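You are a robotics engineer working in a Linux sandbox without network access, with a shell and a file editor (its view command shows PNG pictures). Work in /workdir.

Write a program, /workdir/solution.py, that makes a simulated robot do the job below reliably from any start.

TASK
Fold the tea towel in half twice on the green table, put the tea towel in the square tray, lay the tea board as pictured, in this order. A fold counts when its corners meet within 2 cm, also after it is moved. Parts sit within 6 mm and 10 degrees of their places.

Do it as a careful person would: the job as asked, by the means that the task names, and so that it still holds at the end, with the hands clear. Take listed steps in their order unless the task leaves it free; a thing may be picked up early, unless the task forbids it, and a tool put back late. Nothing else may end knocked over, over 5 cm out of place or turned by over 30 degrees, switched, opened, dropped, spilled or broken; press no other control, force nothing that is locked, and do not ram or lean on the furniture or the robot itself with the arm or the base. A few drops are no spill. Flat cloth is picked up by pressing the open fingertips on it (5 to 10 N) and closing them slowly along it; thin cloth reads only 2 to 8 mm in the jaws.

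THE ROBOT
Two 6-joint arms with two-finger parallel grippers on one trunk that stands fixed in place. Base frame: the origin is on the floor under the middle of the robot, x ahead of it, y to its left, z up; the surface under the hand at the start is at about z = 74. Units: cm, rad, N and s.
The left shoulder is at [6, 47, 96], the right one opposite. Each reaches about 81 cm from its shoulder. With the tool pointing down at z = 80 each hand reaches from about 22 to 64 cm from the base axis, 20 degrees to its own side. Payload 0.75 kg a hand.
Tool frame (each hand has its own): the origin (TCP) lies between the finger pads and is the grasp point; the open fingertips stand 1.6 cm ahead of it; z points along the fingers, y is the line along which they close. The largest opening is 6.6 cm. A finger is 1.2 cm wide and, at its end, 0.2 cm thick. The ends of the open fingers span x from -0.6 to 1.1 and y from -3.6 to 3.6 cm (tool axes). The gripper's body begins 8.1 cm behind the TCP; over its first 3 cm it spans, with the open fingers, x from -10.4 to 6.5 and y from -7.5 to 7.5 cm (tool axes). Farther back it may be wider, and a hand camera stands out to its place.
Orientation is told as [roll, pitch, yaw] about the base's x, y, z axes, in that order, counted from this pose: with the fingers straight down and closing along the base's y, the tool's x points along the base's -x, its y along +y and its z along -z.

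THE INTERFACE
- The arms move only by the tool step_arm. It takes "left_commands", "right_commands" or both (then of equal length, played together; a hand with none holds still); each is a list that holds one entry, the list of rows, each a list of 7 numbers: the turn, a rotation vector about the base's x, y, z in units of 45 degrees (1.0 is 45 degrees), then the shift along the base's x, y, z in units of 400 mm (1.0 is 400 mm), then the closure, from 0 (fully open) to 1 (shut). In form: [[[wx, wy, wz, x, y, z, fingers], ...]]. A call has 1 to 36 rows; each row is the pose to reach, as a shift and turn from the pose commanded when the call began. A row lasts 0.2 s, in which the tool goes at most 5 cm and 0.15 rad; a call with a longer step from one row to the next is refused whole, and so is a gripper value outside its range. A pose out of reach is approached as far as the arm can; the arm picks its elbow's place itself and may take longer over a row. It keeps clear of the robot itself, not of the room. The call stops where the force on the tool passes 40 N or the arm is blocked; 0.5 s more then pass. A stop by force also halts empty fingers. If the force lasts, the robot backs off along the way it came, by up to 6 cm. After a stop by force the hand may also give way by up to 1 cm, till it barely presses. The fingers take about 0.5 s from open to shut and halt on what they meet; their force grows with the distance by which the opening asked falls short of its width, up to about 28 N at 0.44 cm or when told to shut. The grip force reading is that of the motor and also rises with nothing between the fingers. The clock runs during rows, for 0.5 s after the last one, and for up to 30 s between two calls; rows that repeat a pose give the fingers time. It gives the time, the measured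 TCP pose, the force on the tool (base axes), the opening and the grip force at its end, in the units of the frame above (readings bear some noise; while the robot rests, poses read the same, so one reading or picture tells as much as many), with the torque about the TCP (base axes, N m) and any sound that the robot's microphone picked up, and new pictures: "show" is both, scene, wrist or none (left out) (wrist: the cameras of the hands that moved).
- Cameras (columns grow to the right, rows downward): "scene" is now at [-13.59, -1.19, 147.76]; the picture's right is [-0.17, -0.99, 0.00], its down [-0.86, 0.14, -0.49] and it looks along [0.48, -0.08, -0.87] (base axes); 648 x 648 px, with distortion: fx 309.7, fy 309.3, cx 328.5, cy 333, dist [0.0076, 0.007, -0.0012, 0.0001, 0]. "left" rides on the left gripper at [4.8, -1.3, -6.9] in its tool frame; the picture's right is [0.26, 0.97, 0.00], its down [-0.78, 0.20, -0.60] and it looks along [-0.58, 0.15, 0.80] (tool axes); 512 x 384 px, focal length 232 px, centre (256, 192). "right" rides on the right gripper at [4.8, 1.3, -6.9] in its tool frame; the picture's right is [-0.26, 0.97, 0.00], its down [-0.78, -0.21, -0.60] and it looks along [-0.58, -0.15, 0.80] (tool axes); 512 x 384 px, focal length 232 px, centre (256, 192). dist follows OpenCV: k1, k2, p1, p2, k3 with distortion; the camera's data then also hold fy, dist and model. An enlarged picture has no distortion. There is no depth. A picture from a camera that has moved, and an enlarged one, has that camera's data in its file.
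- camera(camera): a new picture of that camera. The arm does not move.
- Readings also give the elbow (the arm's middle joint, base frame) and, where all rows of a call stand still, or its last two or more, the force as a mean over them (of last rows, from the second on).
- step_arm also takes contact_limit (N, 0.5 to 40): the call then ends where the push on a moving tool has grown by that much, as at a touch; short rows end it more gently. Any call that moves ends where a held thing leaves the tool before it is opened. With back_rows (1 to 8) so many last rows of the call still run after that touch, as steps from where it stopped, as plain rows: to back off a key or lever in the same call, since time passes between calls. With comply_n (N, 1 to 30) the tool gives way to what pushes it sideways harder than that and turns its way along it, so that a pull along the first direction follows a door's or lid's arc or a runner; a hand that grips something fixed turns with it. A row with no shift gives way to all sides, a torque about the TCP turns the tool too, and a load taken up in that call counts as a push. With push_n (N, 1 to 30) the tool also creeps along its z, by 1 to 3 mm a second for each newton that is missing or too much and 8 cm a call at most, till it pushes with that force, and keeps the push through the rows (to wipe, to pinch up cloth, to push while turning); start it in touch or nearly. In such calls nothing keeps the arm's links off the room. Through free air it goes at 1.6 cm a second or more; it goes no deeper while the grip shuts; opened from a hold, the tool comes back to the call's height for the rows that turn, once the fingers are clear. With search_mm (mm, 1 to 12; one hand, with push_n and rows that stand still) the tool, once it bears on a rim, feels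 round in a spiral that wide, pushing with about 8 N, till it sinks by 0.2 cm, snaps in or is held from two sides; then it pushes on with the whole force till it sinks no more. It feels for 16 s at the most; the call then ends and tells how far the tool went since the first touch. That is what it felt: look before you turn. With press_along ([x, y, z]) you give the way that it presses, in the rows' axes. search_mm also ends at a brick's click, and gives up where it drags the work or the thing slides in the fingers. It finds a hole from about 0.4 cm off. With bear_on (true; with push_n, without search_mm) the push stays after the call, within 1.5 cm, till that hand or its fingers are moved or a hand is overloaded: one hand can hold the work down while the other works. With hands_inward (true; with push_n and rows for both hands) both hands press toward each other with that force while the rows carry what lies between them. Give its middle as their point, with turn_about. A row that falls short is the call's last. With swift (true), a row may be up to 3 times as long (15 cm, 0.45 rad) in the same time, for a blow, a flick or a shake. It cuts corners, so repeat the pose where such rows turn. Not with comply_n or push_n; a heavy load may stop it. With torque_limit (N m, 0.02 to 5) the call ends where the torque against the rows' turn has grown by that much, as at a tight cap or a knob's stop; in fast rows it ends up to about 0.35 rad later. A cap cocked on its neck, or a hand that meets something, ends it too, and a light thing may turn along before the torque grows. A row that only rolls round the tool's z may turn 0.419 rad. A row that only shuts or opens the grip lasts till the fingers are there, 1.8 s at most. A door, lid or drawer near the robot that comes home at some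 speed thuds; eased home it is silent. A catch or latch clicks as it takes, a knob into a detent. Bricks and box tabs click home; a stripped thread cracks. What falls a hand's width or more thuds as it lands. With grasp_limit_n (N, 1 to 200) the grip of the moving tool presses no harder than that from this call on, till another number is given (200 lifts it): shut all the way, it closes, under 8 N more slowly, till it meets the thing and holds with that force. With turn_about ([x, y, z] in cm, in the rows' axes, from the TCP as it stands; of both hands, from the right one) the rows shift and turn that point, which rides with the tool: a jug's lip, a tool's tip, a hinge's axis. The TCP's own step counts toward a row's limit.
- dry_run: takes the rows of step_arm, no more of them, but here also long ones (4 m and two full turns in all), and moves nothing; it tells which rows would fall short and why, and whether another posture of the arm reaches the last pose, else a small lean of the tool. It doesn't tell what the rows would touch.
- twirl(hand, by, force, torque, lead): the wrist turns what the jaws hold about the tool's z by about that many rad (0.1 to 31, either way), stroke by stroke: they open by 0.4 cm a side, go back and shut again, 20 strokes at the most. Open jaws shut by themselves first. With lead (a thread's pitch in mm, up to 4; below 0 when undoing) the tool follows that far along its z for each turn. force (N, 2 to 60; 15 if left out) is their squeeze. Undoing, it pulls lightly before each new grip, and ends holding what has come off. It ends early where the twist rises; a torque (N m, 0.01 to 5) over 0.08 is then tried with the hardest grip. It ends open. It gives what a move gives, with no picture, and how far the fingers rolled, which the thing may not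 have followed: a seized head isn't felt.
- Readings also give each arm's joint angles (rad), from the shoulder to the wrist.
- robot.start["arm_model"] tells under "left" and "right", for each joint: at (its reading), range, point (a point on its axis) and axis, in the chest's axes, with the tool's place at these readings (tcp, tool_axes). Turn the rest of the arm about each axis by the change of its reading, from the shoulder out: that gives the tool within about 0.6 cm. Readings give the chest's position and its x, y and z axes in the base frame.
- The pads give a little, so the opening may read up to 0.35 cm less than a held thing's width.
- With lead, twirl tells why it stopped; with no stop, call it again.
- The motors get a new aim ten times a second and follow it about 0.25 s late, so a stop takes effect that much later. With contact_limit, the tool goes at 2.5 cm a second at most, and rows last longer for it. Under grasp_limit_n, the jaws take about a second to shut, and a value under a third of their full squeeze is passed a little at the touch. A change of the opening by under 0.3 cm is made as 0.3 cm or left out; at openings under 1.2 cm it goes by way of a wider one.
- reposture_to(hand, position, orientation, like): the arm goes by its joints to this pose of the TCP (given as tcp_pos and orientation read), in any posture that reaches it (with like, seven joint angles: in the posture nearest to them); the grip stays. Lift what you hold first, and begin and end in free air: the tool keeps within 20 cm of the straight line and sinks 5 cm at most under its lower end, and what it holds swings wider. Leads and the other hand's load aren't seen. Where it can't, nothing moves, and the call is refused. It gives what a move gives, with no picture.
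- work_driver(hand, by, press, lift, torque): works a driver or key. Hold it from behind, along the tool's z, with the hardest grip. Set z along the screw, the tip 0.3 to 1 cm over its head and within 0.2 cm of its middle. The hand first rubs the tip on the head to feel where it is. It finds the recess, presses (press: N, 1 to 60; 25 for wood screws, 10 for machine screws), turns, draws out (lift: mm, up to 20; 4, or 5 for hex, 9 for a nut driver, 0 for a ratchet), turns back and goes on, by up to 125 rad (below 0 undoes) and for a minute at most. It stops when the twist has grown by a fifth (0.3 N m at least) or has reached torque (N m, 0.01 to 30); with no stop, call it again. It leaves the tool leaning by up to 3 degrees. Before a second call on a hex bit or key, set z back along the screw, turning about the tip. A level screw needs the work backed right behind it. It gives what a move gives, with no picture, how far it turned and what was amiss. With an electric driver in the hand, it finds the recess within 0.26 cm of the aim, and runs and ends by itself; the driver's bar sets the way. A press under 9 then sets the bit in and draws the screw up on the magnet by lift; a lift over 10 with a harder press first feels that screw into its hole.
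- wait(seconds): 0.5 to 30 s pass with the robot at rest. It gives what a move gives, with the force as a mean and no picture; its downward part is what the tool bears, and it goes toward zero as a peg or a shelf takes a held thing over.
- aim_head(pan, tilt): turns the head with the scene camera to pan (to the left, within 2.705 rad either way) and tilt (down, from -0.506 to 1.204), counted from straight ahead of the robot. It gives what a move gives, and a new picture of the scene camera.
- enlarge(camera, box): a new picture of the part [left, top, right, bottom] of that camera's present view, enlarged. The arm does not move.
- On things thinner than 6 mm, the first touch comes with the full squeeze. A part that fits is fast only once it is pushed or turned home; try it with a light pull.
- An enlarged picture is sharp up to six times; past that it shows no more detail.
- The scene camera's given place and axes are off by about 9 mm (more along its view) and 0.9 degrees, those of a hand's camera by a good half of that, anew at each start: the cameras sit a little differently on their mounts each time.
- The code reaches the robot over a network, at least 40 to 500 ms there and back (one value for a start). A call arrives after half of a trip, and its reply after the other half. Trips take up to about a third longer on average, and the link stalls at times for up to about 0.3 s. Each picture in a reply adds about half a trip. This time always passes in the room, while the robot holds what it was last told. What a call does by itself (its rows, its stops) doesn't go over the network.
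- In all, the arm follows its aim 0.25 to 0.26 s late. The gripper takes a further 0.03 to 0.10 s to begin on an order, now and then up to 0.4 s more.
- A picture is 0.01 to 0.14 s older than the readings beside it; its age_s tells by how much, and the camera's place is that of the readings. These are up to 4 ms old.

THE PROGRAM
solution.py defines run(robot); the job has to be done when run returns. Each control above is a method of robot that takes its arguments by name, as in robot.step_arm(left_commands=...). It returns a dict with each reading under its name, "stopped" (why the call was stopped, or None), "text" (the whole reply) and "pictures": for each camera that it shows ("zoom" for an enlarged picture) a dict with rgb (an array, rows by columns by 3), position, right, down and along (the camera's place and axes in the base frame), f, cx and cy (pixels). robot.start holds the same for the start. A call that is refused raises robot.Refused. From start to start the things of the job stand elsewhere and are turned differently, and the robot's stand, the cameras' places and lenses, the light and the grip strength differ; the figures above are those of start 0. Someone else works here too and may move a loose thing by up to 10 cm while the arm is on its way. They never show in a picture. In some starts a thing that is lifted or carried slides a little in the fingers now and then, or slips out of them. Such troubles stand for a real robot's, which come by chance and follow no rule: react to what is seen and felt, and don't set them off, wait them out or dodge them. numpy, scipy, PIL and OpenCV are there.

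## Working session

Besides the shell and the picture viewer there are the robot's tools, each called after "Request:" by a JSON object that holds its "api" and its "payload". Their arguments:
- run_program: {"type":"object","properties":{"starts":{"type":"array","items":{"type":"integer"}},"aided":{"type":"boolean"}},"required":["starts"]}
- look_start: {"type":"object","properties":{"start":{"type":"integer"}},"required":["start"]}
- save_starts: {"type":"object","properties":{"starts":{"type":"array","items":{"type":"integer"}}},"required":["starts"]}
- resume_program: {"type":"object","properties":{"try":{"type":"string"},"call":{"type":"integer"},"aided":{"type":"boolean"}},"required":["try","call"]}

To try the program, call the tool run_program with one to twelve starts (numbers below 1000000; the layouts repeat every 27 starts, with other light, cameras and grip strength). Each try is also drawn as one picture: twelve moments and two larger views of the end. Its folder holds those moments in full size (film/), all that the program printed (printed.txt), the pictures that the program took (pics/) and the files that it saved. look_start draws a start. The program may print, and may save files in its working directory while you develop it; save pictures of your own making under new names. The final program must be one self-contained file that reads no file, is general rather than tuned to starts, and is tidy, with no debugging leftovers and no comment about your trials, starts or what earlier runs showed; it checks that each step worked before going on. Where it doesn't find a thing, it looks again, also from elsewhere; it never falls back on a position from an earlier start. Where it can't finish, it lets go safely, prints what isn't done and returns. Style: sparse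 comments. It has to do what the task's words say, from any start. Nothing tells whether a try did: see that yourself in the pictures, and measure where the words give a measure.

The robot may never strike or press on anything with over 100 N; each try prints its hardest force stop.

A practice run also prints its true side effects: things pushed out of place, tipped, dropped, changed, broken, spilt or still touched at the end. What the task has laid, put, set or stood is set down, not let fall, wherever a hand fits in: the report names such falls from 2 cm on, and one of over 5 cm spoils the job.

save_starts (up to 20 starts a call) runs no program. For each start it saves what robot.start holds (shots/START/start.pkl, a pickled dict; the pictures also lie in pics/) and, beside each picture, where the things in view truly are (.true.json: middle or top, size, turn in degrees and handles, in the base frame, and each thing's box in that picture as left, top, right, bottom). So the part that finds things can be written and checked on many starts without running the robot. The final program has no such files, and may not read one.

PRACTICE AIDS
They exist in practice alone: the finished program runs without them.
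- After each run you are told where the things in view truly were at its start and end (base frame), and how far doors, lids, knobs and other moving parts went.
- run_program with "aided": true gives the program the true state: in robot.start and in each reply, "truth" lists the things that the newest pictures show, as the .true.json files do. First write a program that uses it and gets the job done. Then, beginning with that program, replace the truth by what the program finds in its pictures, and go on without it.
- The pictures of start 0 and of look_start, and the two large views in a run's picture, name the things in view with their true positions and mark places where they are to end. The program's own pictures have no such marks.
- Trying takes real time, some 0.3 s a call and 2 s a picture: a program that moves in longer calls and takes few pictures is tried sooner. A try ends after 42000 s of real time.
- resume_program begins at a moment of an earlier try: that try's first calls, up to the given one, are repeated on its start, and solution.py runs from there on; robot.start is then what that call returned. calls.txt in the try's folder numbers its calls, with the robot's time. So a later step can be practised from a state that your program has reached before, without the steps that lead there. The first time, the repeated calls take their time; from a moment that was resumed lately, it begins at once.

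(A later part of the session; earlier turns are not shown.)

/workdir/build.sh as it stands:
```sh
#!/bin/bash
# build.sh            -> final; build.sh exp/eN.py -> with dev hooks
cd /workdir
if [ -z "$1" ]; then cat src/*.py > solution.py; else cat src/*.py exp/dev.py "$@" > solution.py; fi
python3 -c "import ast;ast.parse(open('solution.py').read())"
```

```bash
cd /workdir && cat src/f_hands.py
```

```text
# ---------------------------------------------------------------- moving the tea things

CRUISE = TABLE + 13.5
LOOK_BACK = 6.5


def other(hand):
    return HANDS[1 - HANDS.index(hand)]


def sits(thing, place):
    return (norm(thing.foot - place.foot) < thing.kind.play and thing.tilt < 0.06
            and abs(wrap(thing.yaw - place.yaw)) < 0.125)


class Porter:
    """Picks up the tea things and sets them down."""

    def __init__(self, rig, scene):
        self.rig, self.scene = rig, scene
        self.lost = {kind: np.zeros((len(LEANS), 1)) for kind in KINDS}
        self.pulls = 0

    def options(self, thing, place, room=None):
        """Grasp costs for a thing as if it stood at a place."""
        under = [laid for laid in self.scene.laid if norm((laid.foot - place.foot)[:2]) < 1.5]
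        room = room or Room(self.scene.heights([thing, *under]))
        return {hand: grasp_costs(hand, place, room) + self.lost[thing.kind] for hand in HANDS}

    def free_spots(self, thing, cost, count):
        """The best places for a thing on the bare table, by a map of costs."""
        span = thing.kind.span
        gap = MAP.distance_to(self.scene.heights([thing]) > TABLE) - span
        cost = cost + 4 * np.maximum(2.6 - gap, 0) ** 2
        cost[(gap < 1.4) | (MAP.distance_to(~self.scene.ground) < thing.kind.radius + 2.8)] = np.inf
        for _ in range(count):
            if cost.min() == np.inf:
                return
            xy = MAP.peak(-cost)
            yield Thing(thing.kind, at(xy, TABLE), thing.yaw)
            cost[norm(MAP.xy - xy) < 3.5] = np.inf

    def stepping_stones(self, thing, taking, setting):
        """Stops on the table on the way to a place, each with the cost of the whole way and the plan to get there."""
        room = Room(self.scene.heights([thing]))
        takers = [hand for hand in HANDS if np.isfinite(taking[hand]).any()]
        if not takers:
            return
        far = [np.min([norm(MAP.xy - SHOULDER[hand][:2]) for hand in hands], 0) for hands in (takers, ["right"])]
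        cost = sum(np.abs(np.clip(reach, 40, 54) - reach) for reach in far) + 0.05 * norm(MAP.xy - thing.foot[:2])
        for spot in self.free_spots(thing, cost, 10):
            there = self.options(thing, spot, room)
            for steps in range(0, len(YAWS), 2) if thing.kind is POT else [0]:
                turned = {hand: np.roll(costs, -steps, 1) for hand, costs in there.items()}
                first, second = best_plan(thing.kind, taking, turned), best_plan(thing.kind, turned, setting)
                stop = Thing(thing.kind, spot.foot, spot.yaw + YAWS[steps])
                yield first.cost + second.cost + 0.03 * norm(spot.foot - thing.foot) + 1.0, stop, first

    def workable(self, thing, place, plan):
        return plan.cost < np.inf and all(strain(plan.hand, position, axes) < 1.1
                                          for position, axes, _ in carry_route(self.scene, thing, place, plan))

    def next_leg(self, thing, place):
        """Where a thing goes next on its way to a place, and by which plan; None if there is no way."""
        taking = self.options(thing, thing)
        setting = {hand: costs + 3.5 * (LEANS[:, None] > 0.45) for hand, costs in self.options(thing, place).items()}
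        direct = best_plan(thing.kind, taking, setting)
        if direct.cost < 3.5 and self.workable(thing, place, direct):
            return place, direct
        legs = [(direct.cost, place, direct), *self.stepping_stones(thing, taking, setting)]
        for cost, stop, plan in sorted(legs, key=lambda leg: leg[0])[:60]:
            if cost < np.inf and self.workable(thing, stop, plan):
                return stop, plan
        return None

    def fly(self, hand, position, axes, opening):
        """Bring an empty hand to a pose from above, with the other hand out of the way."""
        rig = self.rig
        if norm(rig.position(other(hand)) - PARK[other(hand)]) > 5:
            rig.park([other(hand)])
        here, top = rig.position(hand), max(CRUISE, position[2] + 1.5)
        way = [(at(here, top), None, None)] if here[2] < top - 1 else []
        rig.move({hand: way + [(at(position, top), axes, opening), (position, None, None)]})

    def observe(self, hand, thing):
        """A thing as the hand's camera sees it near where it should be, or None."""
        kind = thing.kind
        view = self.rig.look(hand, thing.foot + kind.to_rim, kind.radius + 2.0)
        if kind is LID and sample(view.tones["clay"], view.project(thing.foot + at(1.9 * CIRCLE, 0.8))[None]).mean() < 0.55:
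            return None
        foot, proof = fit_rims(view, kind, thing.foot, 1.2)
        centre, slope, better = fit_pose(view, kind, thing.foot, 1.2)
        if better > max(proof + 0.09, 0.7):
            if norm(slope) < 0.06 and (centre - kind.to_rim - thing.foot)[2] < 0.35:
                centre = view.on_plane(view.project(centre), (thing.foot + kind.to_rim)[2])
            return replace(thing, foot=centre - kind.to_rim, proof=better, tilt=norm(slope))
        return replace(thing, foot=foot, proof=proof, tilt=0.0) if proof > (0.46 if kind is POT else 0.55) else None

    def approach(self, hand, position, axes, back, entry, tolerance):
        """Come to a pose against the direction back, lined up before the last stretch, the entry."""
        rig = self.rig
        for attempt in range(3):
            for gap in (1.3, 0.7, 0.3):
                if rig.go(hand, position + (entry + gap) * back, axes, rows=2, speed=2.0):
                    return False
                error = rig.position(hand) - position - (entry + gap) * back
                lined_up = norm(np.cross(error, back)) < tolerance * (1 + attempt / 2 + (gap < 0.5) / 2)
                if lined_up and gap < 1 and abs(error @ back) < 0.25:
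                    break
            if lined_up:
                break
            rig.go(hand, position + (entry + 2.2) * back, axes)
        else:
            return False
        for gap in (entry / 2, 0.0) if entry > 2 else (0.0,):
            if rig.go(hand, position + gap * back, axes, rows=2, speed=0.7):
                return False
        if (rig.position(hand) - position) @ back > 0.15:
            rig.go(hand, position, axes)
        return abs((rig.position(hand) - position) @ back) < 0.45

    def let_go(self, hand, hold):
        position, axes = self.rig.pose(hand)
        self.rig.move({hand: [(None, None, hold.jaws(0.6))] * 2 + [
            (position - 2 * axes[:, 2], None, None), (position - LOOK_BACK * axes[:, 2], None, hold.jaws())]}, rows=2)

    def bears(self, hand, hold):
        """Whether the fingers still meet something."""
        return self.rig.opening(hand) < hold.width + 1.35 if hold is POT_MOUTH else self.rig.opening(hand) > 0.12

    def take(self, thing, plan):
        rig, hand, kind, hold = self.rig, plan.hand, thing.kind, thing.kind.hold(plan.lean)
        yaw = thing.yaw + plan.taking
        position, axes = grasp_pose(thing, plan.lean, yaw)
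        self.fly(hand, position - LOOK_BACK * axes[:, 2], axes, hold.jaws())
        seen = self.observe(hand, thing)
        if seen is None:
            self.lost[kind][LEANS == plan.lean] += 0.35
            return False
        thing.foot = seen.foot
        position, axes = grasp_pose(thing, plan.lean, yaw)
        entry = kind.height - hold.height + hold.depth + kind.radius * np.sin(plan.lean) / 2
        if self.approach(hand, position, axes, -axes[:, 2], entry, 0.2):
            rig.move({hand: [(None, None, hold.width + 1.5 if hold is POT_MOUTH else 0.0)] * 2},
                     grasp_limit_n=200 if kind is POT else 20)
            if self.bears(hand, hold) and -0.75 < rig.opening(hand) - hold.width < (0.9 if kind is POT else 0.45):
                return True
        self.lost[kind][LEANS == plan.lean] += 0.7
        self.let_go(hand, hold)
        return False

    def in_hand(self, hand, kind, foot):
        """Where a held thing's foot really is, given where it should be, and the turn that would level it."""
        view = self.rig.look(hand, foot + kind.to_rim, kind.rims[0][0] + 1.2)
        centre, slope, proof = fit_pose(view, kind, foot, 0.7)
        level = turn(at(left_of(slope), 0.0) * (norm(slope) > (0.05 if proof > 0.75 else 0.09)))
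        return (centre - level.T @ kind.to_rim, level) if proof > 0.38 else (foot, np.eye(3))

    def travel(self, hand, hold, route):
        """Follow a route with a thing in the hand, on from where a stop comes; tells whether the thing got through."""
        for _ in range(3):
            stopped = self.rig.move({hand: route[:1] + route}, speed=3.4)
            if not stopped or not self.bears(hand, hold):
                break
            route = route[np.argmin([norm(position - self.rig.position(hand)) for position, _, _ in route]):]
        return not stopped and self.bears(hand, hold)

    def set_down(self, hand, place, hold, axes, offset):
        """See how a held thing sits in the fingers and lower it into its place."""
        rig, kind = self.rig, place.kind
        seated = place.foot[2] > TABLE
        entry, drop = kind.sink * seated, 0.6 * (kind is INFUSER and seated)
        for attempt in range(3):
            if attempt:
                rig.go(hand, place.foot + (entry + 2.2) * UP - axes @ offset, axes)
            position, held = rig.pose(hand)
            foot, level = self.in_hand(hand, kind, position + held @ offset)
            offset, axes = held.T @ (foot - position), level @ held if np.trace(level) < 3 else axes
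            if self.approach(hand, place.foot + drop * UP - axes @ offset, axes, UP, entry - drop, 0.12 if seated else 0.6):
                return True
            if not self.bears(hand, hold):
                break
        return False

    def carry(self, thing, place, plan):
        """Take a thing to a place; tells whether it was let go there."""
        rig, hand, kind, hold = self.rig, plan.hand, thing.kind, thing.kind.hold(plan.lean)
        if not self.take(thing, plan):
            return False
        position, axes = rig.pose(hand)
        offset = axes.T @ (thing.foot - position)
        goal, axes = grasp_pose(place, plan.lean, place.yaw + plan.setting)
        offset[1] = axes[:, 1] @ (place.foot - goal)
        route = carry_route(self.scene, thing, place, plan)
        hover = goal + (kind.sink * (place.foot[2] > TABLE) + 2.2) * UP
        route += [(at(hover, max(hover[2] + 0.8, route[-1][0][2])), None, None), (hover, None, None)]
        arrived = self.travel(hand, hold, route)
        if not (arrived and self.set_down(hand, place, hold, axes, offset)):
            self.lost[kind][LEANS == plan.lean] += 0.7
            if self.bears(hand, hold):
                foot = rig.position(hand) + rig.axes(hand) @ offset
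                floor = place.foot[2] if arrived else self.scene.floor(foot)
                rig.go(hand, rig.position(hand) - (foot[2] - floor) * UP, speed=0.5, contact_limit=12)
        self.let_go(hand, hold)
        if arrived:
            thing.foot, thing.yaw = place.foot, place.yaw
        return arrived

    def heading_of(self, pot):
        self.rig.park()
        view = self.rig.look("scene", pot.foot + 3 * UP, 11)
        return pot_yaw(view, fit_rims(view, POT, pot.foot, 0.8)[0])

    def bring(self, thing, place):
        """Carry a thing to a place, by stops on the table if need be."""
        for _ in range(4):
            leg = self.next_leg(thing, place)
            if leg is None or not self.carry(thing, *leg) or leg[0] is place:
                return
            if thing.kind is POT:
                thing.yaw = self.heading_of(thing)

    def pull(self, pot):
        """Draw the pot nearer by its handle or spout if it stands too far off for its mouth; tells whether that was tried."""
        rig, hand = self.rig, min(HANDS, key=lambda hand: norm(pot.foot - SHOULDER[hand]))
        if norm((pot.foot - SHOULDER[hand])[:2]) < 65.5 or self.pulls == 3:
            return False
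        pot.yaw = self.heading_of(pot)
        plan = plan_pull(self.scene, hand, pot)
        if plan is None:
            return False
        position, axes, shift = plan
        self.pulls += 1
        self.fly(hand, position - LOOK_BACK * axes[:, 2], axes, LIMB_JAWS)
        if self.approach(hand, position, axes, -axes[:, 2], 1.8, 0.25):
            rig.move({hand: [(None, None, 0.0)] * 2}, grasp_limit_n=200)
            if 0.3 < rig.opening(hand) < 1.8:
                position = rig.position(hand)
                rig.move({hand: [(position + part * shift + 0.9 * UP, axes, None) for part in (0.08, 1)]}, speed=0.8, rows=3)
                rig.go(hand, position + shift + 0.1 * UP, axes, rows=3)
        position, axes = rig.pose(hand)
        rig.move({hand: [(None, None, LIMB_JAWS)] * 2 + [(position - back * axes[:, 2], None, None) for back in (2.5, LOOK_BACK)]}, rows=3)
        return True

    def ease(self, thing):
        return min(costs.min() for costs in self.options(thing, thing).values())

    def set_aside(self, thing, keep_out):
        """Move a thing to a free spot of the table outside an area."""
        taking, room = self.options(thing, thing), Room(self.scene.heights([thing]))
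        takers = [hand for hand in HANDS if np.isfinite(taking[hand]).any()]
        if not takers:
            return False
        reach = np.min([norm(MAP.xy - SHOULDER[hand][:2]) for hand in takers], 0)
        margin = MAP.distance_to(keep_out) - thing.kind.span
        cost = np.abs(np.clip(reach, 28, 56) - reach) + 0.05 * norm(MAP.xy - thing.foot[:2]) + np.maximum(4 - margin, 0)
        legs = []
        for rank, spot in enumerate(self.free_spots(thing, np.where(margin > 0.5, cost, np.inf), 10)):
            plan = best_plan(thing.kind, taking, self.options(thing, spot, room))
            legs.append((plan.cost + 0.3 * rank, spot, plan))
        for _, spot, plan in sorted(legs, key=lambda leg: leg[0]):
            if self.workable(thing, spot, plan):
                return self.carry(thing, spot, plan)
        return False

    def make_way(self, thing):
        """Move the nearest neighbour that can be taken away from a thing that cannot."""
        for neighbour in sorted(self.scene.loose, key=lambda near: norm(near.foot - thing.foot))[1:4]:
            if norm(neighbour.foot - thing.foot) < 13 and self.ease(neighbour) < np.inf:
                return self.set_aside(neighbour, norm(MAP.xy - thing.foot[:2]) < 13)
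        return False

    def in_the_way(self, headroom):
        return [thing for thing in self.scene.loose
                if MAP.distance_to(headroom < thing.kind.height)[MAP.index(thing.foot)] < thing.kind.span - 0.3]

    def clear(self, headroom):
        """Take the tea things away from where they are taller than a map of the table allows."""
        for _ in range(16):
            inside = self.in_the_way(headroom)
            if not inside:
                return
            thing = min(inside, key=self.ease)
            if self.ease(thing) < np.inf:
                self.set_aside(thing, headroom < thing.kind.height)
            elif not self.make_way(thing):
                return
            self.scene.survey()

    def search(self):
        """Look over the table with the hands' cameras for things that the head does not see."""
        for hand, side in (("right", -1), ("left", 1)):
            for x, y in ((30, 22), (30, 52), (48, 50), (48, 20), (36, 0)):
                if not any(self.scene.missing(kind) for kind in KINDS):
                    return
                position = np.array([x, side * y, TABLE + 27])
                self.fly(hand, position, facing(position, at([x + 18, side * y], TABLE), 0.65, 0.0), JAW)
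                view = self.rig.calibrated(hand, self.rig.raw_look(hand, position - 27 * UP, 60))
                self.scene.spot(view, [x - 5, side * y - 22], [x + 38, side * y + 22])

    def inspect(self, place):
        """What stands at a place on the board, as seen aslant from close by; None if nothing does."""
        top = place.foot + place.kind.height * UP
        toward = bearing("right", top)
        axes = tool(toward, max(0.25, lean_to_reach("right", top + 6 * UP)), toward)
        self.fly("right", top - max(DECK + 11.5 - top[2], 6.5) * axes[:, 2], axes, JAW)
        return self.observe("right", place)

    def vacancy(self):
        """The next place to fill, in the leaflet's order, and the thing under it; None if the board is laid."""
        board = self.scene.board
        laid = {kind: [thing for thing in self.scene.laid if thing.kind is kind] for kind in KINDS}
        rings = sorted(at(on_board(board, STAND_RINGS), DECK), key=lambda ring: -norm(ring - SHOULDER["right"]))
        places = [(Thing(STAND, ring), None) for ring in rings]
        places += [(Thing(CUP, stand.foot + 0.8 * UP), stand) for stand in laid[STAND]]
        places += [(Thing(POT, at(on_board(board, POT_RING), DECK), board[2]), None)]
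        places += [(Thing(INFUSER, pot.foot + 2.2 * UP), pot) for pot in laid[POT]]
        places += [(Thing(LID, infuser.foot + 2.85 * UP), infuser) for infuser in laid[INFUSER]]
        return next(((place, base) for place, base in places
                     if all(norm(thing.foot - place.foot) > 1.5 for thing in laid[place.kind])), None)

    def recheck(self, thing):
        """Look at a laid thing from close by; it counts as laid no longer if it has left its place."""
        seen = self.inspect(thing)
        if seen is None or seen.tilt > 0.06 or norm(seen.foot - thing.foot) > 0.6:
            self.scene.laid.remove(thing)
        else:
            thing.foot = at(seen.foot, thing.foot[2])

    def review(self):
        """Look over the table, and from close by at what does not show where it was laid."""
        scene = self.scene
        scene.survey()
        for thing in list(scene.laid):
            if all(norm(above.foot[:2] - thing.foot[:2]) > 1.5 or above.foot[2] <= thing.foot[2] for above in scene.laid):
                foot, proof = fit_rims(scene.view, thing.kind, thing.foot, 0.8)
                if proof < 0.45 or norm(foot - thing.foot) > 0.6:
                    self.recheck(thing)
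                    scene.survey()

    def judge(self, place, base):
        """Count what stands at a place as laid, or take it back to the table; tells whether anything stood there."""
        scene, thing = self.scene, self.inspect(place)
        if thing is None:
            return False
        if thing.kind is POT:
            thing.yaw = self.heading_of(thing)
        scene.loose = [near for near in scene.loose if norm((near.foot - thing.foot)[:2]) > 3]
        (scene.laid if sits(thing, place) else scene.loose).append(thing)
        if thing in scene.loose and self.set_aside(thing, within(scene.board, BOARD_SIZE, MAP.xy)) and base is not None:
            self.recheck(base)
        return True

    def fill(self, place):
        """Bring the handiest thing of its kind to a place, or make way for it."""
        scene = self.scene
        if not any(thing.kind is place.kind for thing in scene.loose):
            self.search()
        choice = [(self.ease(thing) + 0.03 * norm(thing.foot - place.foot) - 5 * (thing.foot[2] > TABLE), thing)
                  for thing in scene.loose if thing.kind is place.kind]
        cost, thing = min(choice, key=lambda entry: entry[0], default=(np.inf, None))
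        if thing is None or thing.kind is POT and self.pull(thing):
            return
        if cost < np.inf:
            self.bring(thing, place)
        else:
            self.make_way(thing)

    def lay_board(self):
        """Fill place after place; what does not sit well goes back to the table and is laid anew."""
        for _ in range(36):
            self.review()
            if not self.vacancy():
                return
            place, base = self.vacancy()
            seen = sum(thing.kind is place.kind and thing.foot[2] == TABLE for thing in self.scene.loose)
            unseen = place.kind.count - seen - sum(thing.kind is place.kind for thing in self.scene.laid)
            if not (unseen and self.judge(place, base)):
                self.fill(place)
                self.judge(place, base)
        raise Trouble(f"a {self.vacancy()[0].kind.name} could not be put in its place")
```

```bash
cd /workdir && ./build.sh && python names.py solution.py; awk 'length>132{print FILENAME":"FNR": "length}' src/*.py | wc -l; awk 'length>132{print FILENAME":"FNR": "$0}' src/*.py; grep -n "#" solution.py | grep -v "# ---"; grep -n "print\|open(" solution.py | grep -v "printed\|is_open"
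```

```text
unused defs ['run']
unused globals ['run']
unknown attrs []
24
src/c_things.py:53: POT = Kind("pot", 1, ((2.5, 0), (3.25, 1.2), (3.4, 2.5), (3.15, 3.6), (2.35, 5.6)), ((2.05, 5.6), (2.26, 5.6)), "dark clay", POT_MOUTH, 0.3, 0.33)
src/f_hands.py:244:         rig.move({hand: [(None, None, LIMB_JAWS)] * 2 + [(position - back * axes[:, 2], None, None) for back in (2.5, LOOK_BACK)]}, rows=3)
src/g_cloth.py:137:         return [crossing(hem, self.side(side * left_of(ahead), *sorted(-side * sense * np.array([0.12, 0.45])))) for side in (1, -1)]
src/h_folder.py:141:         scoops = [grip.scooping(hand, depth, SCOOP_JAWS).pose() for grip, depth in ((self.entry, OUTSIDE), (self.entry, DEPTH), (self.end, DEPTH))]
src/h_folder.py:175:         square = min(squares, key=lambda xy: 0.3 * norm(xy - strip - TOWEL / 4 * AHEAD) + self.crowding(at(xy, 0.0), (TOWEL / 2,) * 2)
src/h_folder.py:181:         return strip, square, swept + [helper.pose(), *(grip.scooping("left", depth, SCOOP_JAWS).pose() for depth in (OUTSIDE, TRAY_DEPTH))]
src/h_folder.py:225:         grips = [(Grip(xy, yaw + turned, pitch, tilt, floor), 1.5 * abs(turned) + abs(pitch)) for turned in turns for pitch in pitches]
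src/h_folder.py:288:                 if not rig.move({hand: [(None, None, 0.0)] for hand in empty}, rows=int(2 + 1.2 * width), push_n=6.0 + attempt, grasp_limit_n=200, **PRESSING):
src/h_folder.py:406:         return {hand: (position + next((rise for rise in rises if self.room.spare(position + rise * UP, axes, 3.0) > 0.3), 0) * UP, axes)
src/h_folder.py:515:                     plans.append((6 + 0.3 * cost - 0.5 * (outward @ AHEAD), side, slack, {hand: grip}, {hand: min(slack + 1, 6) * outward}))
src/h_folder.py:517:             if self.effort([{hand: replace(grip, xy=grip.xy + 0.6 * shifts[hand]).pose() for hand, grip in grips.items()}], 0.8) < np.inf:
src/h_folder.py:533:             plans += [(cost + 3 * abs(turned), hand, grips) for cost, grips in islice(together(**ways, gap=4.0), 1) if cost < np.inf]
src/h_folder.py:615:             self.lift([{"left": grip.pose(3)}, *({"left": holding("left", blend(grip.xy, self.place, part), height, grip.yaw, grip.lean)}
src/h_folder.py:731:         rig.move({hand: [(*arch.scooping(hand, depth, 0.0).pose(0.4), 0.0)] for hand, arch in arches.items()}, rows=8, grasp_limit_n=200)
src/h_folder.py:743:             self.rig.move({"left": [(*entry.scooping("left", way, SCOOP_JAWS).pose(0.3), SCOOP_JAWS) for way in (before, depth)]}, rows=4)
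src/h_folder.py:753:             ways[hand] = [(opened + at(-back * unit(axes[:2, 2]), rise), axes, width) for back, rise in ((0, 0), (2, 0.3), (4, 1.8))]
src/h_folder.py:774:         middle, end = (xy + RIDGE_INSET * inward for xy in ((near + far) / 2, near + FLAP * unit(far - near) + HIDDEN[hand] * inward))
src/h_folder.py:785:                 ways.append((ending[0] + cost + 6 * skew + 2 * abs(gather.pitch - 0.7) + self.effort([{hand: gather.pose()}], JAW, twist=TWIST),
src/h_folder.py:791:         pairs = ((a + b, {"left": one, "right": two}) for (a, one), (b, two) in product(*(self.pages(hand, corners) for hand in HANDS)))
src/h_folder.py:807:             return np.stack([part * (middle - centre) + ends @ rz(part * angle_of(along))[:2, :2] - points for part in (0.15, 0.55, 1)], 1)
src/h_folder.py:816:             if np.all(np.abs(points @ rz(angle_of(along))[:2, :2]) < size - 1.2) and self.drag(centre + points, shifts(points, 0.8 * long)):
src/h_folder.py:887:         scoops = ((5 * skew, self.scoop("left", Grip(xy, angle_of(across) + skew), [OUTSIDE, TRAY_DEPTH], aside)) for skew in (0.0, 0.15, 0.3))
src/h_folder.py:900:             fit = 1.5 * np.sin(2 * (angle_of(across) + spin - 0.15 - self.scene.tray[2])) ** 4 + 2 * abs(aside) + 0.2 * (18 - stroke) + 0.3 * abs(spin)
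src/h_folder.py:909:         if cost > self.plan_taking(folded(self.square, TOWEL / 2))[0] + 2 * attempt and self.shift(corners, self.square) or not helper:
122:# An arm's errors: six encoder offsets, turn and shift of its camera, shift and tilt of its base, the shoulder's sag.
622:# Per view: x, y (for the right hand from the board), z, the angle off the fingers, the roll about the line of sight.
664:    height: float   # at which the fingers take a thing
665:    depth: float    # how far the fingertips go past that
666:    width: float    # between the fingers there
680:    outline: tuple  # as (radius, height)
681:    rims: tuple     # circular edges, as (radius, height)
682:    face: str       # the tone inside the first rim
684:    sink: float     # how deep it sits in its place
685:    play: float     # how far off that place it may sit
714:# The centre lines of the pot's handle and spout, as (distance from the axis toward the handle, height, radius).
1120:    taking: float   # the hand's yaw from the thing's own, where it is taken and where it is set down
1799:# The steps of turning an end over, as (part of the way, height, pitch, roll), and changes to them with their costs.
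2790:        print(f"Not done: {'; '.join(undone)} ({trouble}).")
```

```bash
cd /workdir && cat src/b_board.py src/c_things.py
```

```text
# ---------------------------------------------------------------- the tea board, also the calibration target

BOARD_SIZE = np.array([20.0, 30.0])
DECK = TABLE + 1.6
POT_RING = np.array([0.0, 8.8])
STAND_RINGS = np.array([[0.0, -3.0], [4.8, -10.0], [-4.8, -10.0]])


def board_marks():
    """Points and tangents along the board's four rings and four slots, in its own frame."""
    angles = np.linspace(0, 2 * np.pi, 48, endpoint=False)
    points, tangents = [], []
    for centre, radius in [(POT_RING, 3.138)] + [(ring, 3.235) for ring in STAND_RINGS]:
        points.append(at(centre + radius * heading(angles), DECK + 0.13))
        tangents.append(at(heading(angles + np.pi / 2), 0.0))
    for k in range(4):
        points.append(at(np.c_[np.linspace(-6.3, 6.3, 10), np.full(10, 1.4 + k)], DECK + 0.01))
        tangents.append(np.tile([1.0, 0.0, 0.0], (10, 1)))
    return np.vstack(points), np.vstack(tangents)


MARKS, MARK_TANGENTS = board_marks()
ON_RING = np.arange(len(MARKS)) < 4 * 48


def on_board(board, points):
    """From the frame of a thing at (x, y, yaw) to the base frame."""
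    points = np.asarray(points, float)
    n = points.shape[-1]
    return points @ rz(board[2])[:n, :n].T + at(board, 0.0)[:n]


def probe_marks(view, board, reach):
    """Find the dark line nearest to each mark: its pixel, its normal, and whether it shows."""
    rgb = view.rgb.astype(np.float32)
    green = cv2.GaussianBlur(rgb[..., 1], (0, 0), 0.6) + 4
    level = np.log(green)
    wood = ((rgb[..., 0] > 1.2 * rgb[..., 2]) & (rgb[..., 1] > 18) & (rgb[..., 1] > 0.53 * rgb[..., 0]))
    wood = wood.astype(np.float32)
    points = on_board(board, MARKS)
    pixels = view.project(points)
    normals = unit(view.project(on_board(board, MARKS + 0.01 * MARK_TANGENTS)) - pixels)[:, ::-1] * [1, -1]
    scale = view.pixels_per_cm(points)[:, None]
    steps, width = np.linspace(-reach, reach, 81) * scale, 0.3 * scale + 1

    def across(image, offsets):
        return sample(image, pixels[:, None] + offsets[..., None] * normals[:, None])

    ridge = (np.minimum(across(level, steps - width), across(level, steps + width))
             - sum(across(level, steps + k * width / 3) for k in (-1, 0, 1)) / 3)
    ridge *= np.minimum(across(wood, steps - width), across(wood, steps + width))
    found = np.take_along_axis(steps, ridge.argmax(1)[:, None], 1)
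    for _ in range(2):
        offsets = found + np.linspace(-1, 1, 21) * width
        profile = across(green, offsets) + 1e-3
        ground = profile[:, :1] + (profile[:, -1:] - profile[:, :1]) * np.linspace(0, 1, 21)
        dark = np.clip(0.9 - profile / ground, 1e-9, None)
        found = (dark * offsets).sum(1, keepdims=True) / dark.sum(1, keepdims=True)
    return pixels + found * normals, normals, (ridge.max(1) > 0.22) & view.inside(pixels, 4)


def ring_votes(view, grid):
    rgb = grid.rectify(view, view.rgb, DECK + 0.13).astype(np.float32) + 4
    rgb = cv2.GaussianBlur(rgb, (0, 0), 0.7)
    redness = np.log(rgb[..., 0] / rgb[..., 1]) - 0.5 * np.log(rgb[..., 1])
    size = int(1.1 / grid.step) | 1
    thin = cv2.morphologyEx(redness, cv2.MORPH_TOPHAT, np.ones((size, size), np.uint8))
    thin = np.minimum(thin, 0.6) * (rgb[..., 0] > 1.3 * rgb[..., 1])
    return grid.ring_mean(thin, 2.85, 3.5) - grid.ring_mean(thin, 1.0, 2.4)


def search_board(view, grid, yaws):
    """The (x, y, yaw) at which the four rings show best, and how well."""
    votes = ring_votes(view, grid)
    best, board = -1.0, None
    for yaw in yaws:
        shifts = on_board([0, 0, yaw], np.vstack([POT_RING, STAND_RINGS])) / grid.step
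        total = sum(cv2.warpAffine(votes, np.c_[np.eye(2), -shift[::-1]], grid.shape[::-1]) for shift in shifts)
        if total.max() > best:
            best, board = total.max(), np.append(grid.peak(total), yaw)
    return board, best


def fit_marks(moved, size):
    """Fit the parameters of moved(x) -> (view, board) to the marks; gives them and their covariance."""
    x = np.zeros(size)
    for reach in (1.0, 0.7, 0.5, 0.4, 0.3, 0.25):
        view, board = moved(x)
        pixels, normals, seen = probe_marks(view, board, reach)
        seen &= ON_RING | (reach < 0.45)
        if seen.sum() < 30:
            return None

        def misfit(x):
            camera, place = moved(x)
            return ((camera.project(on_board(place, MARKS[seen])) - pixels[seen]) * normals[seen]).sum(1)

        scale = np.median(view.pixels_per_cm(on_board(board, MARKS)))
        fit = least_squares(misfit, x, loss="soft_l1" if reach > 0.45 else "cauchy", f_scale=0.2 * reach * scale)
        x = fit.x
    if np.sum(np.abs(fit.fun) < 0.07 * scale) < 70:
        return None
    return x, np.linalg.inv(fit.jac.T @ fit.jac + 1e-6 * np.eye(size)) * (0.05 * scale) ** 2


def camera_on_board(view, board):
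    """Pose of a camera in the board's frame, from the marks alone, with its covariance."""
    centre, origin = at([0, 0], DECK), np.zeros(3)
    grid, yaws = Grid(board[:2] - 26, board[:2] + 26, 0.2), board[2] + np.radians(np.arange(-12, 13, 3))
    sight = unit(at(board, DECK) - view.position)
    across = unit(np.cross(sight, UP))
    tilts = [turn(nod * across + roll * sight) for nod in np.linspace(-0.14, 0.14, 9) for roll in (-0.07, 0, 0.07)]
    guesses = [view.placed(view.position, tilt @ view.axes) for tilt in tilts]
    found = [(guess, *search_board(guess, grid, yaws)) for guess in guesses]
    for guess, seen, _ in sorted(found, key=lambda entry: -entry[2])[:3]:
        position, axes = rz(-seen[2]) @ (guess.position - at(seen, 0.0)), rz(-seen[2]) @ guess.axes

        def moved(x):
            return view.placed(centre + turn(x[:3]) @ (position - centre) + x[3:], turn(x[:3]) @ axes), origin

        fit = fit_marks(moved, 6)
        if fit is not None:
            camera = moved(fit[0])[0]
            lever = np.eye(6)
            lever[3:, :3] = np.cross(np.eye(3), camera.position - centre).T
            return camera.position, camera.axes, lever @ fit[1] @ lever.T
    return None


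def adjust(rig, sightings, board):
    """Solve for the errors of both arms and all cameras, and for the board's place."""
    spread = np.r_[ARM_SPREAD, ARM_SPREAD, [0.015] * 3, [1.0] * 3, 5.0, 5.0, 0.3]
    usual = np.r_[ARM_USUAL, ARM_USUAL, np.zeros(9)]
    part = {"left": slice(0, 18), "right": slice(18, 36), "scene": slice(36, 42)}
    jitter = np.diag([0.001] * 3 + [0.03] * 3) ** 2
    weights = [np.linalg.cholesky(np.linalg.inv(cov + jitter)).T for _, _, (_, _, cov) in sightings]

    def misfit(x):
        place, out = board + x[42:], [(x - usual) / spread]
        for (camera, view, (position, axes, _)), weight in zip(sightings, weights):
            p, a = rig.true_camera(camera, view, x[part[camera]])
            back = rz(-place[2])
            out.append(weight @ np.r_[turn_vector(back @ a @ axes.T), back @ (p - at(place, 0.0)) - position])
        return np.concatenate(out)

    fit = least_squares(misfit, usual, x_scale=spread)
    rig.errors = {hand: fit.x[part[hand]] for hand in HANDS}
    rig.head_errors = fit.x[part["scene"]]
    return board + fit.x[42:], norm(fit.fun[45:].reshape(-1, 6))


def facing(position, target, off_axis, spin):
    """Tool axes that show the hand camera a target at an angle from the fingers."""
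    sight = unit(target - position - 7 * UP)
    return turn(sight * spin) @ rz(angle_of(sight)) @ ry(off_axis - np.arccos(-sight[2])) @ FINGERS_DOWN


# Per view: x, y (for the right hand from the board), z, the angle off the fingers, the roll about the line of sight.
CALIBRATION_VIEWS = [
    {"left": (30, 8, 100, 0.25, -0.6), "right": (6, 2, 100, 0.2, -1.0)},
    {"left": (50, 35, 99, 0.4, -1.1), "right": (-19, 6, 96, 0.6, -1.1)},
    {"left": (26, 39, 105, 0.4, 0.5), "right": (-19, 12, 93, 0.2, -0.3)},
    {"left": (51, 6, 102, 0.5, 0.9), "right": (-11, -11, 93, 0.2, 0.7)},
    {"left": (28, 6, 100, 0.6, 1.2), "right": (4, -13, 99, 0.2, 0.8)},
]


def calibrate(rig, panorama):
    """Look at the board with all cameras from several postures; gives the board's place."""
    board, _ = search_board(panorama, Grid(*WORK_AREA, 0.2), np.radians(np.arange(0, 360, 3)))
    sighting = camera_on_board(panorama, board)
    if sighting is None:
        raise Trouble("the tea board is not in sight")
    sightings = [("scene", panorama, sighting)]
    for views in CALIBRATION_VIEWS:
        goals = {}
        for hand, (x, y, z, off_axis, spin) in views.items():
            position = at(np.array([x, y]) + (board[:2] if hand == "right" else 0), z)
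            goals[hand] = [(position, facing(position, at(board, DECK), off_axis, spin), JAW)]
        rig.move(goals)
        for hand in HANDS:
            known = any(camera == hand for camera, _, _ in sightings)
            view = rig.raw_look(hand, on_board(board, MARKS), 4 if known else 12)
            sighting = camera_on_board(rig.calibrated(hand, view), board)
            if sighting is not None:
                sightings.append((hand, view, sighting))
        board, misfits = adjust(rig, sightings, board)
    while misfits.max() > 8 and len(sightings) > 9:
        sightings.pop(1 + int(np.argmax(misfits[1:])))
        board, misfits = adjust(rig, sightings, board)
    if misfits.max() > 8 or any(sum(camera == hand for camera, _, _ in sightings) < 4 for hand in HANDS):
        raise Trouble("the views of the tea board do not agree")
    return board


# ---------------------------------------------------------------- finding the tea things

@dataclass(frozen=True)
class Hold:
    height: float   # at which the fingers take a thing
    depth: float    # how far the fingertips go past that
    width: float    # between the fingers there

    def jaws(self, clearance=1.2):
        """The opening that leaves the fingers clear."""
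        return 0.6 if self is POT_MOUTH else min(JAW, self.width + 2 * clearance)


POT_MOUTH, POT_WALL = Hold(5.6, 1.3, 2.2), Hold(5.6, 1.6, 0.75)


@dataclass(frozen=True)
class Kind:
    name: str
    count: int
    outline: tuple  # as (radius, height)
    rims: tuple     # circular edges, as (radius, height)
    face: str       # the tone inside the first rim
    usual: Hold
    sink: float     # how deep it sits in its place
    play: float     # how far off that place it may sit

    @property
    def radius(self):
        return max(radius for radius, _ in self.outline)

    @property
    def height(self):
        return self.outline[-1][1]

    @property
    def span(self):
        return 6.6 if self is POT else self.radius

    @property
    def to_rim(self):
        return self.rims[0][1] * UP

    def hold(self, lean):
        """The fingers spread inside the pot's mouth; where they lean too far for that, they pinch its wall."""
        return POT_WALL if self is POT and lean > 0.45 else self.usual


STAND = Kind("cup stand", 3, ((2.85, 0), (2.85, 1.15)), ((2.86, 1.15), (1.83, 1.15)), "clay", Hold(0.85, 0.4, 5.7), 0.3, 0.33)
CUP = Kind("cup", 3, ((1.55, 0), (2.45, 1.5), (2.7, 4.0)), ((2.7, 4.0), (2.42, 4.0)), "white", Hold(3.6, 1.4, 5.4), 0.4, 0.4)
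POT = Kind("pot", 1, ((2.5, 0), (3.25, 1.2), (3.4, 2.5), (3.15, 3.6), (2.35, 5.6)), ((2.05, 5.6), (2.26, 5.6)), "dark clay", POT_MOUTH, 0.3, 0.33)
INFUSER = Kind("infuser", 1, ((1.75, 0), (2.4, 3.55)), ((2.4, 3.55), (1.54, 3.55)), "steel", Hold(3.45, 0.8, 4.8), 3.35, 0.75)
LID = Kind("lid", 1, ((1.4, 0), (2.5, 0.5), (2.5, 0.7), (0.7, 3.0)), ((2.54, 0.72),), "clay", Hold(2.4, 0.65, 1.4), 0.5, 0.5)
KINDS = (POT, CUP, INFUSER, STAND, LID)
# The centre lines of the pot's handle and spout, as (distance from the axis toward the handle, height, radius).
POT_LIMBS = (np.array([[3.0, 4.35, 0.4], [4.1, 4.55, 0.4], [5.1, 4.75, 0.4], [5.9, 4.3, 0.4], [6.15, 3.3, 0.4],
                       [5.9, 2.4, 0.4], [5.1, 1.95, 0.4], [3.4, 1.65, 0.4]]),
             np.array([[-3.4, 2.7, 0.8], [-4.6, 3.2, 0.65], [-5.2, 4.2, 0.45], [-5.55, 5.0, 0.35]]))
CIRCLE = heading(np.linspace(0, 2 * np.pi, 72, endpoint=False))


@dataclass(eq=False)
class Thing:
    kind: Kind
    foot: np.ndarray
    yaw: float = 0.0
    proof: float = 0.0
    tilt: float = 0.0


def fill_hull(mask, pixels, value=1):
    hull = cv2.convexHull(np.round(np.reshape(pixels, (-1, 2))).astype(np.int32))
    cv2.fillConvexPoly(mask, hull, value)
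    return mask


def silhouette(view, thing):
    mask = np.zeros(view.rgb.shape[:2], np.uint8)
    fill_hull(mask, view.project(thing.foot + np.vstack([at(r * CIRCLE, z) for r, z in thing.kind.outline])))
    for limb in POT_LIMBS if thing.kind is POT else ():
        points = thing.foot + at(limb[:, :1] * heading(thing.yaw), limb[:, 1])
        discs = view.project(points)[:, None] + (limb[:, 2] * view.pixels_per_cm(points))[:, None, None] * CIRCLE
        for k in range(len(limb) - 1):
            fill_hull(mask, discs[k:k + 2])
    return mask


def edges(view, grid, centre):
    """The products of the picture's slopes on the level plane through a point."""
    pixel = 1 / grid.step / view.pixels_per_cm(centre)
    blur = max(0.7, 0.6 * pixel)
    plane = cv2.GaussianBlur(grid.rectify(view, view.levels, centre[2]), (0, 0), blur)
    dx, dy = (slope * np.float32(np.hypot(blur, 1.2 * pixel)) for slope in np.gradient(plane, axis=(0, 1)))
    return np.stack([dx * dx, dx * dy, dy * dy]).sum(-1)


def edge_votes(products, c, s):
    """How clearly edges show that run across the direction (c, s), from 0 to 1."""
    xx, xy, yy = products
    across = np.abs(c * c * xx + 2 * c * s * xy + s * s * yy)
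    edge = np.maximum(np.sqrt(across) - 2 * np.sqrt(np.abs(xx + yy - across)), 0)
    return edge / (edge + 0.08)


def fit_rims(view, kind, guess, reach):
    """The foot near a guess at which a kind's rims show best, and the share of them that shows."""
    step, n = 0.04, int(reach / 0.04)
    half = n + int(max(kind.rims)[0] / step) + 3
    products = edges(view, Grid(guess[:2] - half * step, guess[:2] + (half + 0.5) * step, step), guess + kind.to_rim)
    votes = []
    for (radius, _), (c, s) in product(kind.rims, CIRCLE.tolist()):
        i, j = round(half - n + radius * c / step), round(half - n + radius * s / step)
        votes.append(edge_votes(products[:, i:i + 2 * n + 1, j:j + 2 * n + 1], c, s))
    score = cv2.GaussianBlur(np.mean(votes, 0), (0, 0), 1.0)
    i, j = np.unravel_index(np.argmax(score), score.shape)
    return guess + [(i - n) * step, (j - n) * step, 0], np.mean(np.array(votes)[:, i, j] > 0.25)


def fit_pose(view, kind, guess, reach):
    """Seen from close by, the rims also tell height and tilt: gives their centre, their slope and the share that shows."""
    sight = guess + kind.to_rim - view.position
    sight = sight / sight[2]
    level = [fit_rims(view, kind, guess + rise * sight, reach) for rise in np.arange(-1.2, 1.21, 0.15)]
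    rims, normals = np.vstack([radius * CIRCLE for radius, _ in kind.rims]), np.tile(CIRCLE, (len(kind.rims), 1))
    steps = np.random.default_rng(0).standard_normal((12, 200, 5)) * [0.12, 0.12, 0.25, 0.08, 0.08]
    fits = []
    for foot, _ in sorted(level, key=lambda fit: -fit[1])[:4]:
        centre = foot + kind.to_rim
        grid = Grid(centre[:2] - 4.5, centre[:2] + 4.5, 0.03)
        products, best = edges(view, grid, centre), np.zeros(5)
        for size, step in zip(np.geomspace(1, 0.08, len(steps)), steps):
            trials = best + size * step
            middles, slopes = centre + at(trials, 0.0) + trials[:, 2:3] * sight, trials[:, 3:]
            rises = slopes @ rims.T
            points = middles[:, None] + at(rims - rises[..., None] * slopes[:, None] / 2, rises)
            cells = (view.on_plane(view.project(points), centre[2])[..., :2] - grid.low) / grid.step
            votes = edge_votes([sample(image, cells[..., ::-1]) for image in products], *normals.T)
            good = np.argsort(0.3 * norm(slopes) ** 2 - votes.mean(1))[:8]
            best = trials[good].mean(0)
        fits.append((votes[good].mean(), middles[good].mean(0), best[3:], np.mean(votes[good] > 0.25)))
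    return max(fits, key=lambda fit: fit[0])[1:]


def pot_yaw(view, foot):
    pixel, pad = view.project(foot + 3 * UP), 9 * view.pixels_per_cm(foot)
    (left, top), (right, bottom) = np.maximum(pixel - pad, 0).astype(int), (pixel + pad).astype(int)
    part = View(view.rgb[top:bottom, left:right], view.f, view.centre - [left, top], view.position, view.axes)
    red, light, blue = np.moveaxis(view.levels[top:bottom, left:right], -1, 0)
    worth = np.clip((red + blue - 2 * light - 0.22) / 0.15, -1, 1) * (red - light > 0.2) - (red - light < 0.1)

    def best(yaws):
        return max(yaws, key=lambda yaw: (worth * silhouette(part, Thing(POT, foot, yaw))).sum())

    return best(best(np.radians(np.arange(0, 360, 5))) + np.radians(np.arange(-4, 5)))


def find(view, kind, low, high, floor):
    """Things of a kind that stand at a height within a box, the best shown first."""
    grid = Grid(np.subtract(low, 4), np.add(high, 4), 0.2)
    edge, height = kind.rims[0]
    face = grid.rectify(view, view.tones[kind.face], floor + height)
    match = grid.ring_mean(face, 0, edge - 0.25) - 0.65 * grid.ring_mean(face, edge + 0.3, edge + 1.0)
    match = cv2.GaussianBlur(match, (0, 0), 1.5) * np.all((grid.xy >= low) & (grid.xy <= high), -1)
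    found = []
    for _ in range(15):
        if match.max() < 0.4:
            break
        guess = at(grid.peak(match), floor)
        match[norm(grid.xy - guess[:2]) < 3.0] = 0
        foot, proof = fit_rims(view, kind, guess, 0.8)
        if proof > 0.4:
            found.append(Thing(kind, foot, pot_yaw(view, foot) if kind is POT else 0.0, proof))
    return sorted(found, key=lambda thing: -thing.proof)
```

```bash
cd /workdir && ls && awk 'length>132 {print FILENAME": "FNR": "length}' src/*.py && wc -l src/*.py solution.py
```

```text
L.py
all27.py
all27.txt
all27b.txt
all27c.txt
all27d.txt
an60.py
body.py
body2.py
body3.py
build.sh
calfit.py
calmod.py
calmod2.py
calplan.py
calrep.py
col.py
cv.py
d1.py
d10.py
d11.py
d12.py
d13.py
d14.py
d15.py
d16.py
d17.py
d18.py
d19.py
d2.py
d20.py
d21.py
d22.py
d23.py
d24.py
d25.py
d26.py
d27.py
d27.txt
d28.py
d29.py
d3.py
d30.py
d31.py
d32.py
d33.py
d34.py
d35.py
d36.py
d37.py
d38.py
d39.py
d4.py
d40.py
d41.py
d42.py
d43.py
d5.py
d6.py
d7.py
d8.py
d9.py
data
det.py
dry.py
dry2.py
e1.py
e_a.py
ed.py
exp
f1log.py
f1v.py
f2.sh
f2abs.py
f2log.py
fake.py
ff.py
fl.py
fr.py
fz.py
kin.py
kinfit.py
last.sh
lay.py
lg.sh
log.txt
mont.py
names.py
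obs.pkl
off.py
p.py
p1.py
p2.py
p3.py
pick.py
pics
plans.py
potp.py
prof.py
pv.pkl
pv.py
r.sh
runs
sc.py
seq.py
sh.py
shots
show_truth.py
sight.pkl
solution.py
spv.py
sq.py
src
src_078
src_079
src_080
src_083
src_088
src_089
src_092
src_093
start0
stv.py
sv.py
t.py
tl.py
tp.py
tp2.py
tp3.py
tp4.py
tv.py
var.txt
vis.py
wl.py
wm.py
wm2.py
wm3.py
zones.py
zz.py
src/c_things.py: 53: 146
src/f_hands.py: 244: 139
src/g_cloth.py: 137: 133
src/h_folder.py: 141: 147
src/h_folder.py: 175: 134
src/h_folder.py: 181: 140
src/h_folder.py: 225: 135
src/h_folder.py: 288: 159
src/h_folder.py: 406: 137
src/h_folder.py: 515: 140
src/h_folder.py: 517: 138
src/h_folder.py: 533: 133
src/h_folder.py: 615: 137
src/h_folder.py: 731: 137
src/h_folder.py: 743: 138
src/h_folder.py: 753: 133
src/h_folder.py: 774: 134
src/h_folder.py: 785: 144
src/h_folder.py: 791: 136
src/h_folder.py: 807: 139
src/h_folder.py: 816: 140
src/h_folder.py: 887: 143
src/h_folder.py: 900: 151
src/h_folder.py: 909: 135
   462 src/a_core.py
   195 src/b_board.py
   175 src/c_things.py
   188 src/d_scene.py
   169 src/e_porter.py
   383 src/f_hands.py
   208 src/g_cloth.py
   971 src/h_folder.py
    41 src/i_main.py
  2792 solution.py
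  5584 total
```

```bash
cd /workdir && cp -r src src_093b && cp solution.py /tmp/before.py && awk 'length>132 {print FILENAME":"FNR":\n"$0}' src/*.py
```

```text
src/c_things.py:53:
POT = Kind("pot", 1, ((2.5, 0), (3.25, 1.2), (3.4, 2.5), (3.15, 3.6), (2.35, 5.6)), ((2.05, 5.6), (2.26, 5.6)), "dark clay", POT_MOUTH, 0.3, 0.33)
src/f_hands.py:244:
        rig.move({hand: [(None, None, LIMB_JAWS)] * 2 + [(position - back * axes[:, 2], None, None) for back in (2.5, LOOK_BACK)]}, rows=3)
src/g_cloth.py:137:
        return [crossing(hem, self.side(side * left_of(ahead), *sorted(-side * sense * np.array([0.12, 0.45])))) for side in (1, -1)]
src/h_folder.py:141:
        scoops = [grip.scooping(hand, depth, SCOOP_JAWS).pose() for grip, depth in ((self.entry, OUTSIDE), (self.entry, DEPTH), (self.end, DEPTH))]
src/h_folder.py:175:
        square = min(squares, key=lambda xy: 0.3 * norm(xy - strip - TOWEL / 4 * AHEAD) + self.crowding(at(xy, 0.0), (TOWEL / 2,) * 2)
src/h_folder.py:181:
        return strip, square, swept + [helper.pose(), *(grip.scooping("left", depth, SCOOP_JAWS).pose() for depth in (OUTSIDE, TRAY_DEPTH))]
src/h_folder.py:225:
        grips = [(Grip(xy, yaw + turned, pitch, tilt, floor), 1.5 * abs(turned) + abs(pitch)) for turned in turns for pitch in pitches]
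src/h_folder.py:288:
                if not rig.move({hand: [(None, None, 0.0)] for hand in empty}, rows=int(2 + 1.2 * width), push_n=6.0 + attempt, grasp_limit_n=200, **PRESSING):
src/h_folder.py:406:
        return {hand: (position + next((rise for rise in rises if self.room.spare(position + rise * UP, axes, 3.0) > 0.3), 0) * UP, axes)
src/h_folder.py:515:
                    plans.append((6 + 0.3 * cost - 0.5 * (outward @ AHEAD), side, slack, {hand: grip}, {hand: min(slack + 1, 6) * outward}))
src/h_folder.py:517:
            if self.effort([{hand: replace(grip, xy=grip.xy + 0.6 * shifts[hand]).pose() for hand, grip in grips.items()}], 0.8) < np.inf:
src/h_folder.py:533:
            plans += [(cost + 3 * abs(turned), hand, grips) for cost, grips in islice(together(**ways, gap=4.0), 1) if cost < np.inf]
src/h_folder.py:615:
            self.lift([{"left": grip.pose(3)}, *({"left": holding("left", blend(grip.xy, self.place, part), height, grip.yaw, grip.lean)}
src/h_folder.py:731:
        rig.move({hand: [(*arch.scooping(hand, depth, 0.0).pose(0.4), 0.0)] for hand, arch in arches.items()}, rows=8, grasp_limit_n=200)
src/h_folder.py:743:
            self.rig.move({"left": [(*entry.scooping("left", way, SCOOP_JAWS).pose(0.3), SCOOP_JAWS) for way in (before, depth)]}, rows=4)
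src/h_folder.py:753:
            ways[hand] = [(opened + at(-back * unit(axes[:2, 2]), rise), axes, width) for back, rise in ((0, 0), (2, 0.3), (4, 1.8))]
src/h_folder.py:774:
        middle, end = (xy + RIDGE_INSET * inward for xy in ((near + far) / 2, near + FLAP * unit(far - near) + HIDDEN[hand] * inward))
src/h_folder.py:785:
                ways.append((ending[0] + cost + 6 * skew + 2 * abs(gather.pitch - 0.7) + self.effort([{hand: gather.pose()}], JAW, twist=TWIST),
src/h_folder.py:791:
        pairs = ((a + b, {"left": one, "right": two}) for (a, one), (b, two) in product(*(self.pages(hand, corners) for hand in HANDS)))
src/h_folder.py:807:
            return np.stack([part * (middle - centre) + ends @ rz(part * angle_of(along))[:2, :2] - points for part in (0.15, 0.55, 1)], 1)
src/h_folder.py:816:
            if np.all(np.abs(points @ rz(angle_of(along))[:2, :2]) < size - 1.2) and self.drag(centre + points, shifts(points, 0.8 * long)):
src/h_folder.py:887:
        scoops = ((5 * skew, self.scoop("left", Grip(xy, angle_of(across) + skew), [OUTSIDE, TRAY_DEPTH], aside)) for skew in (0.0, 0.15, 0.3))
src/h_folder.py:900:
            fit = 1.5 * np.sin(2 * (angle_of(across) + spin - 0.15 - self.scene.tray[2])) ** 4 + 2 * abs(aside) + 0.2 * (18 - stroke) + 0.3 * abs(spin)
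src/h_folder.py:909:
        if cost > self.plan_taking(folded(self.square, TOWEL / 2))[0] + 2 * attempt and self.shift(corners, self.square) or not helper:
```

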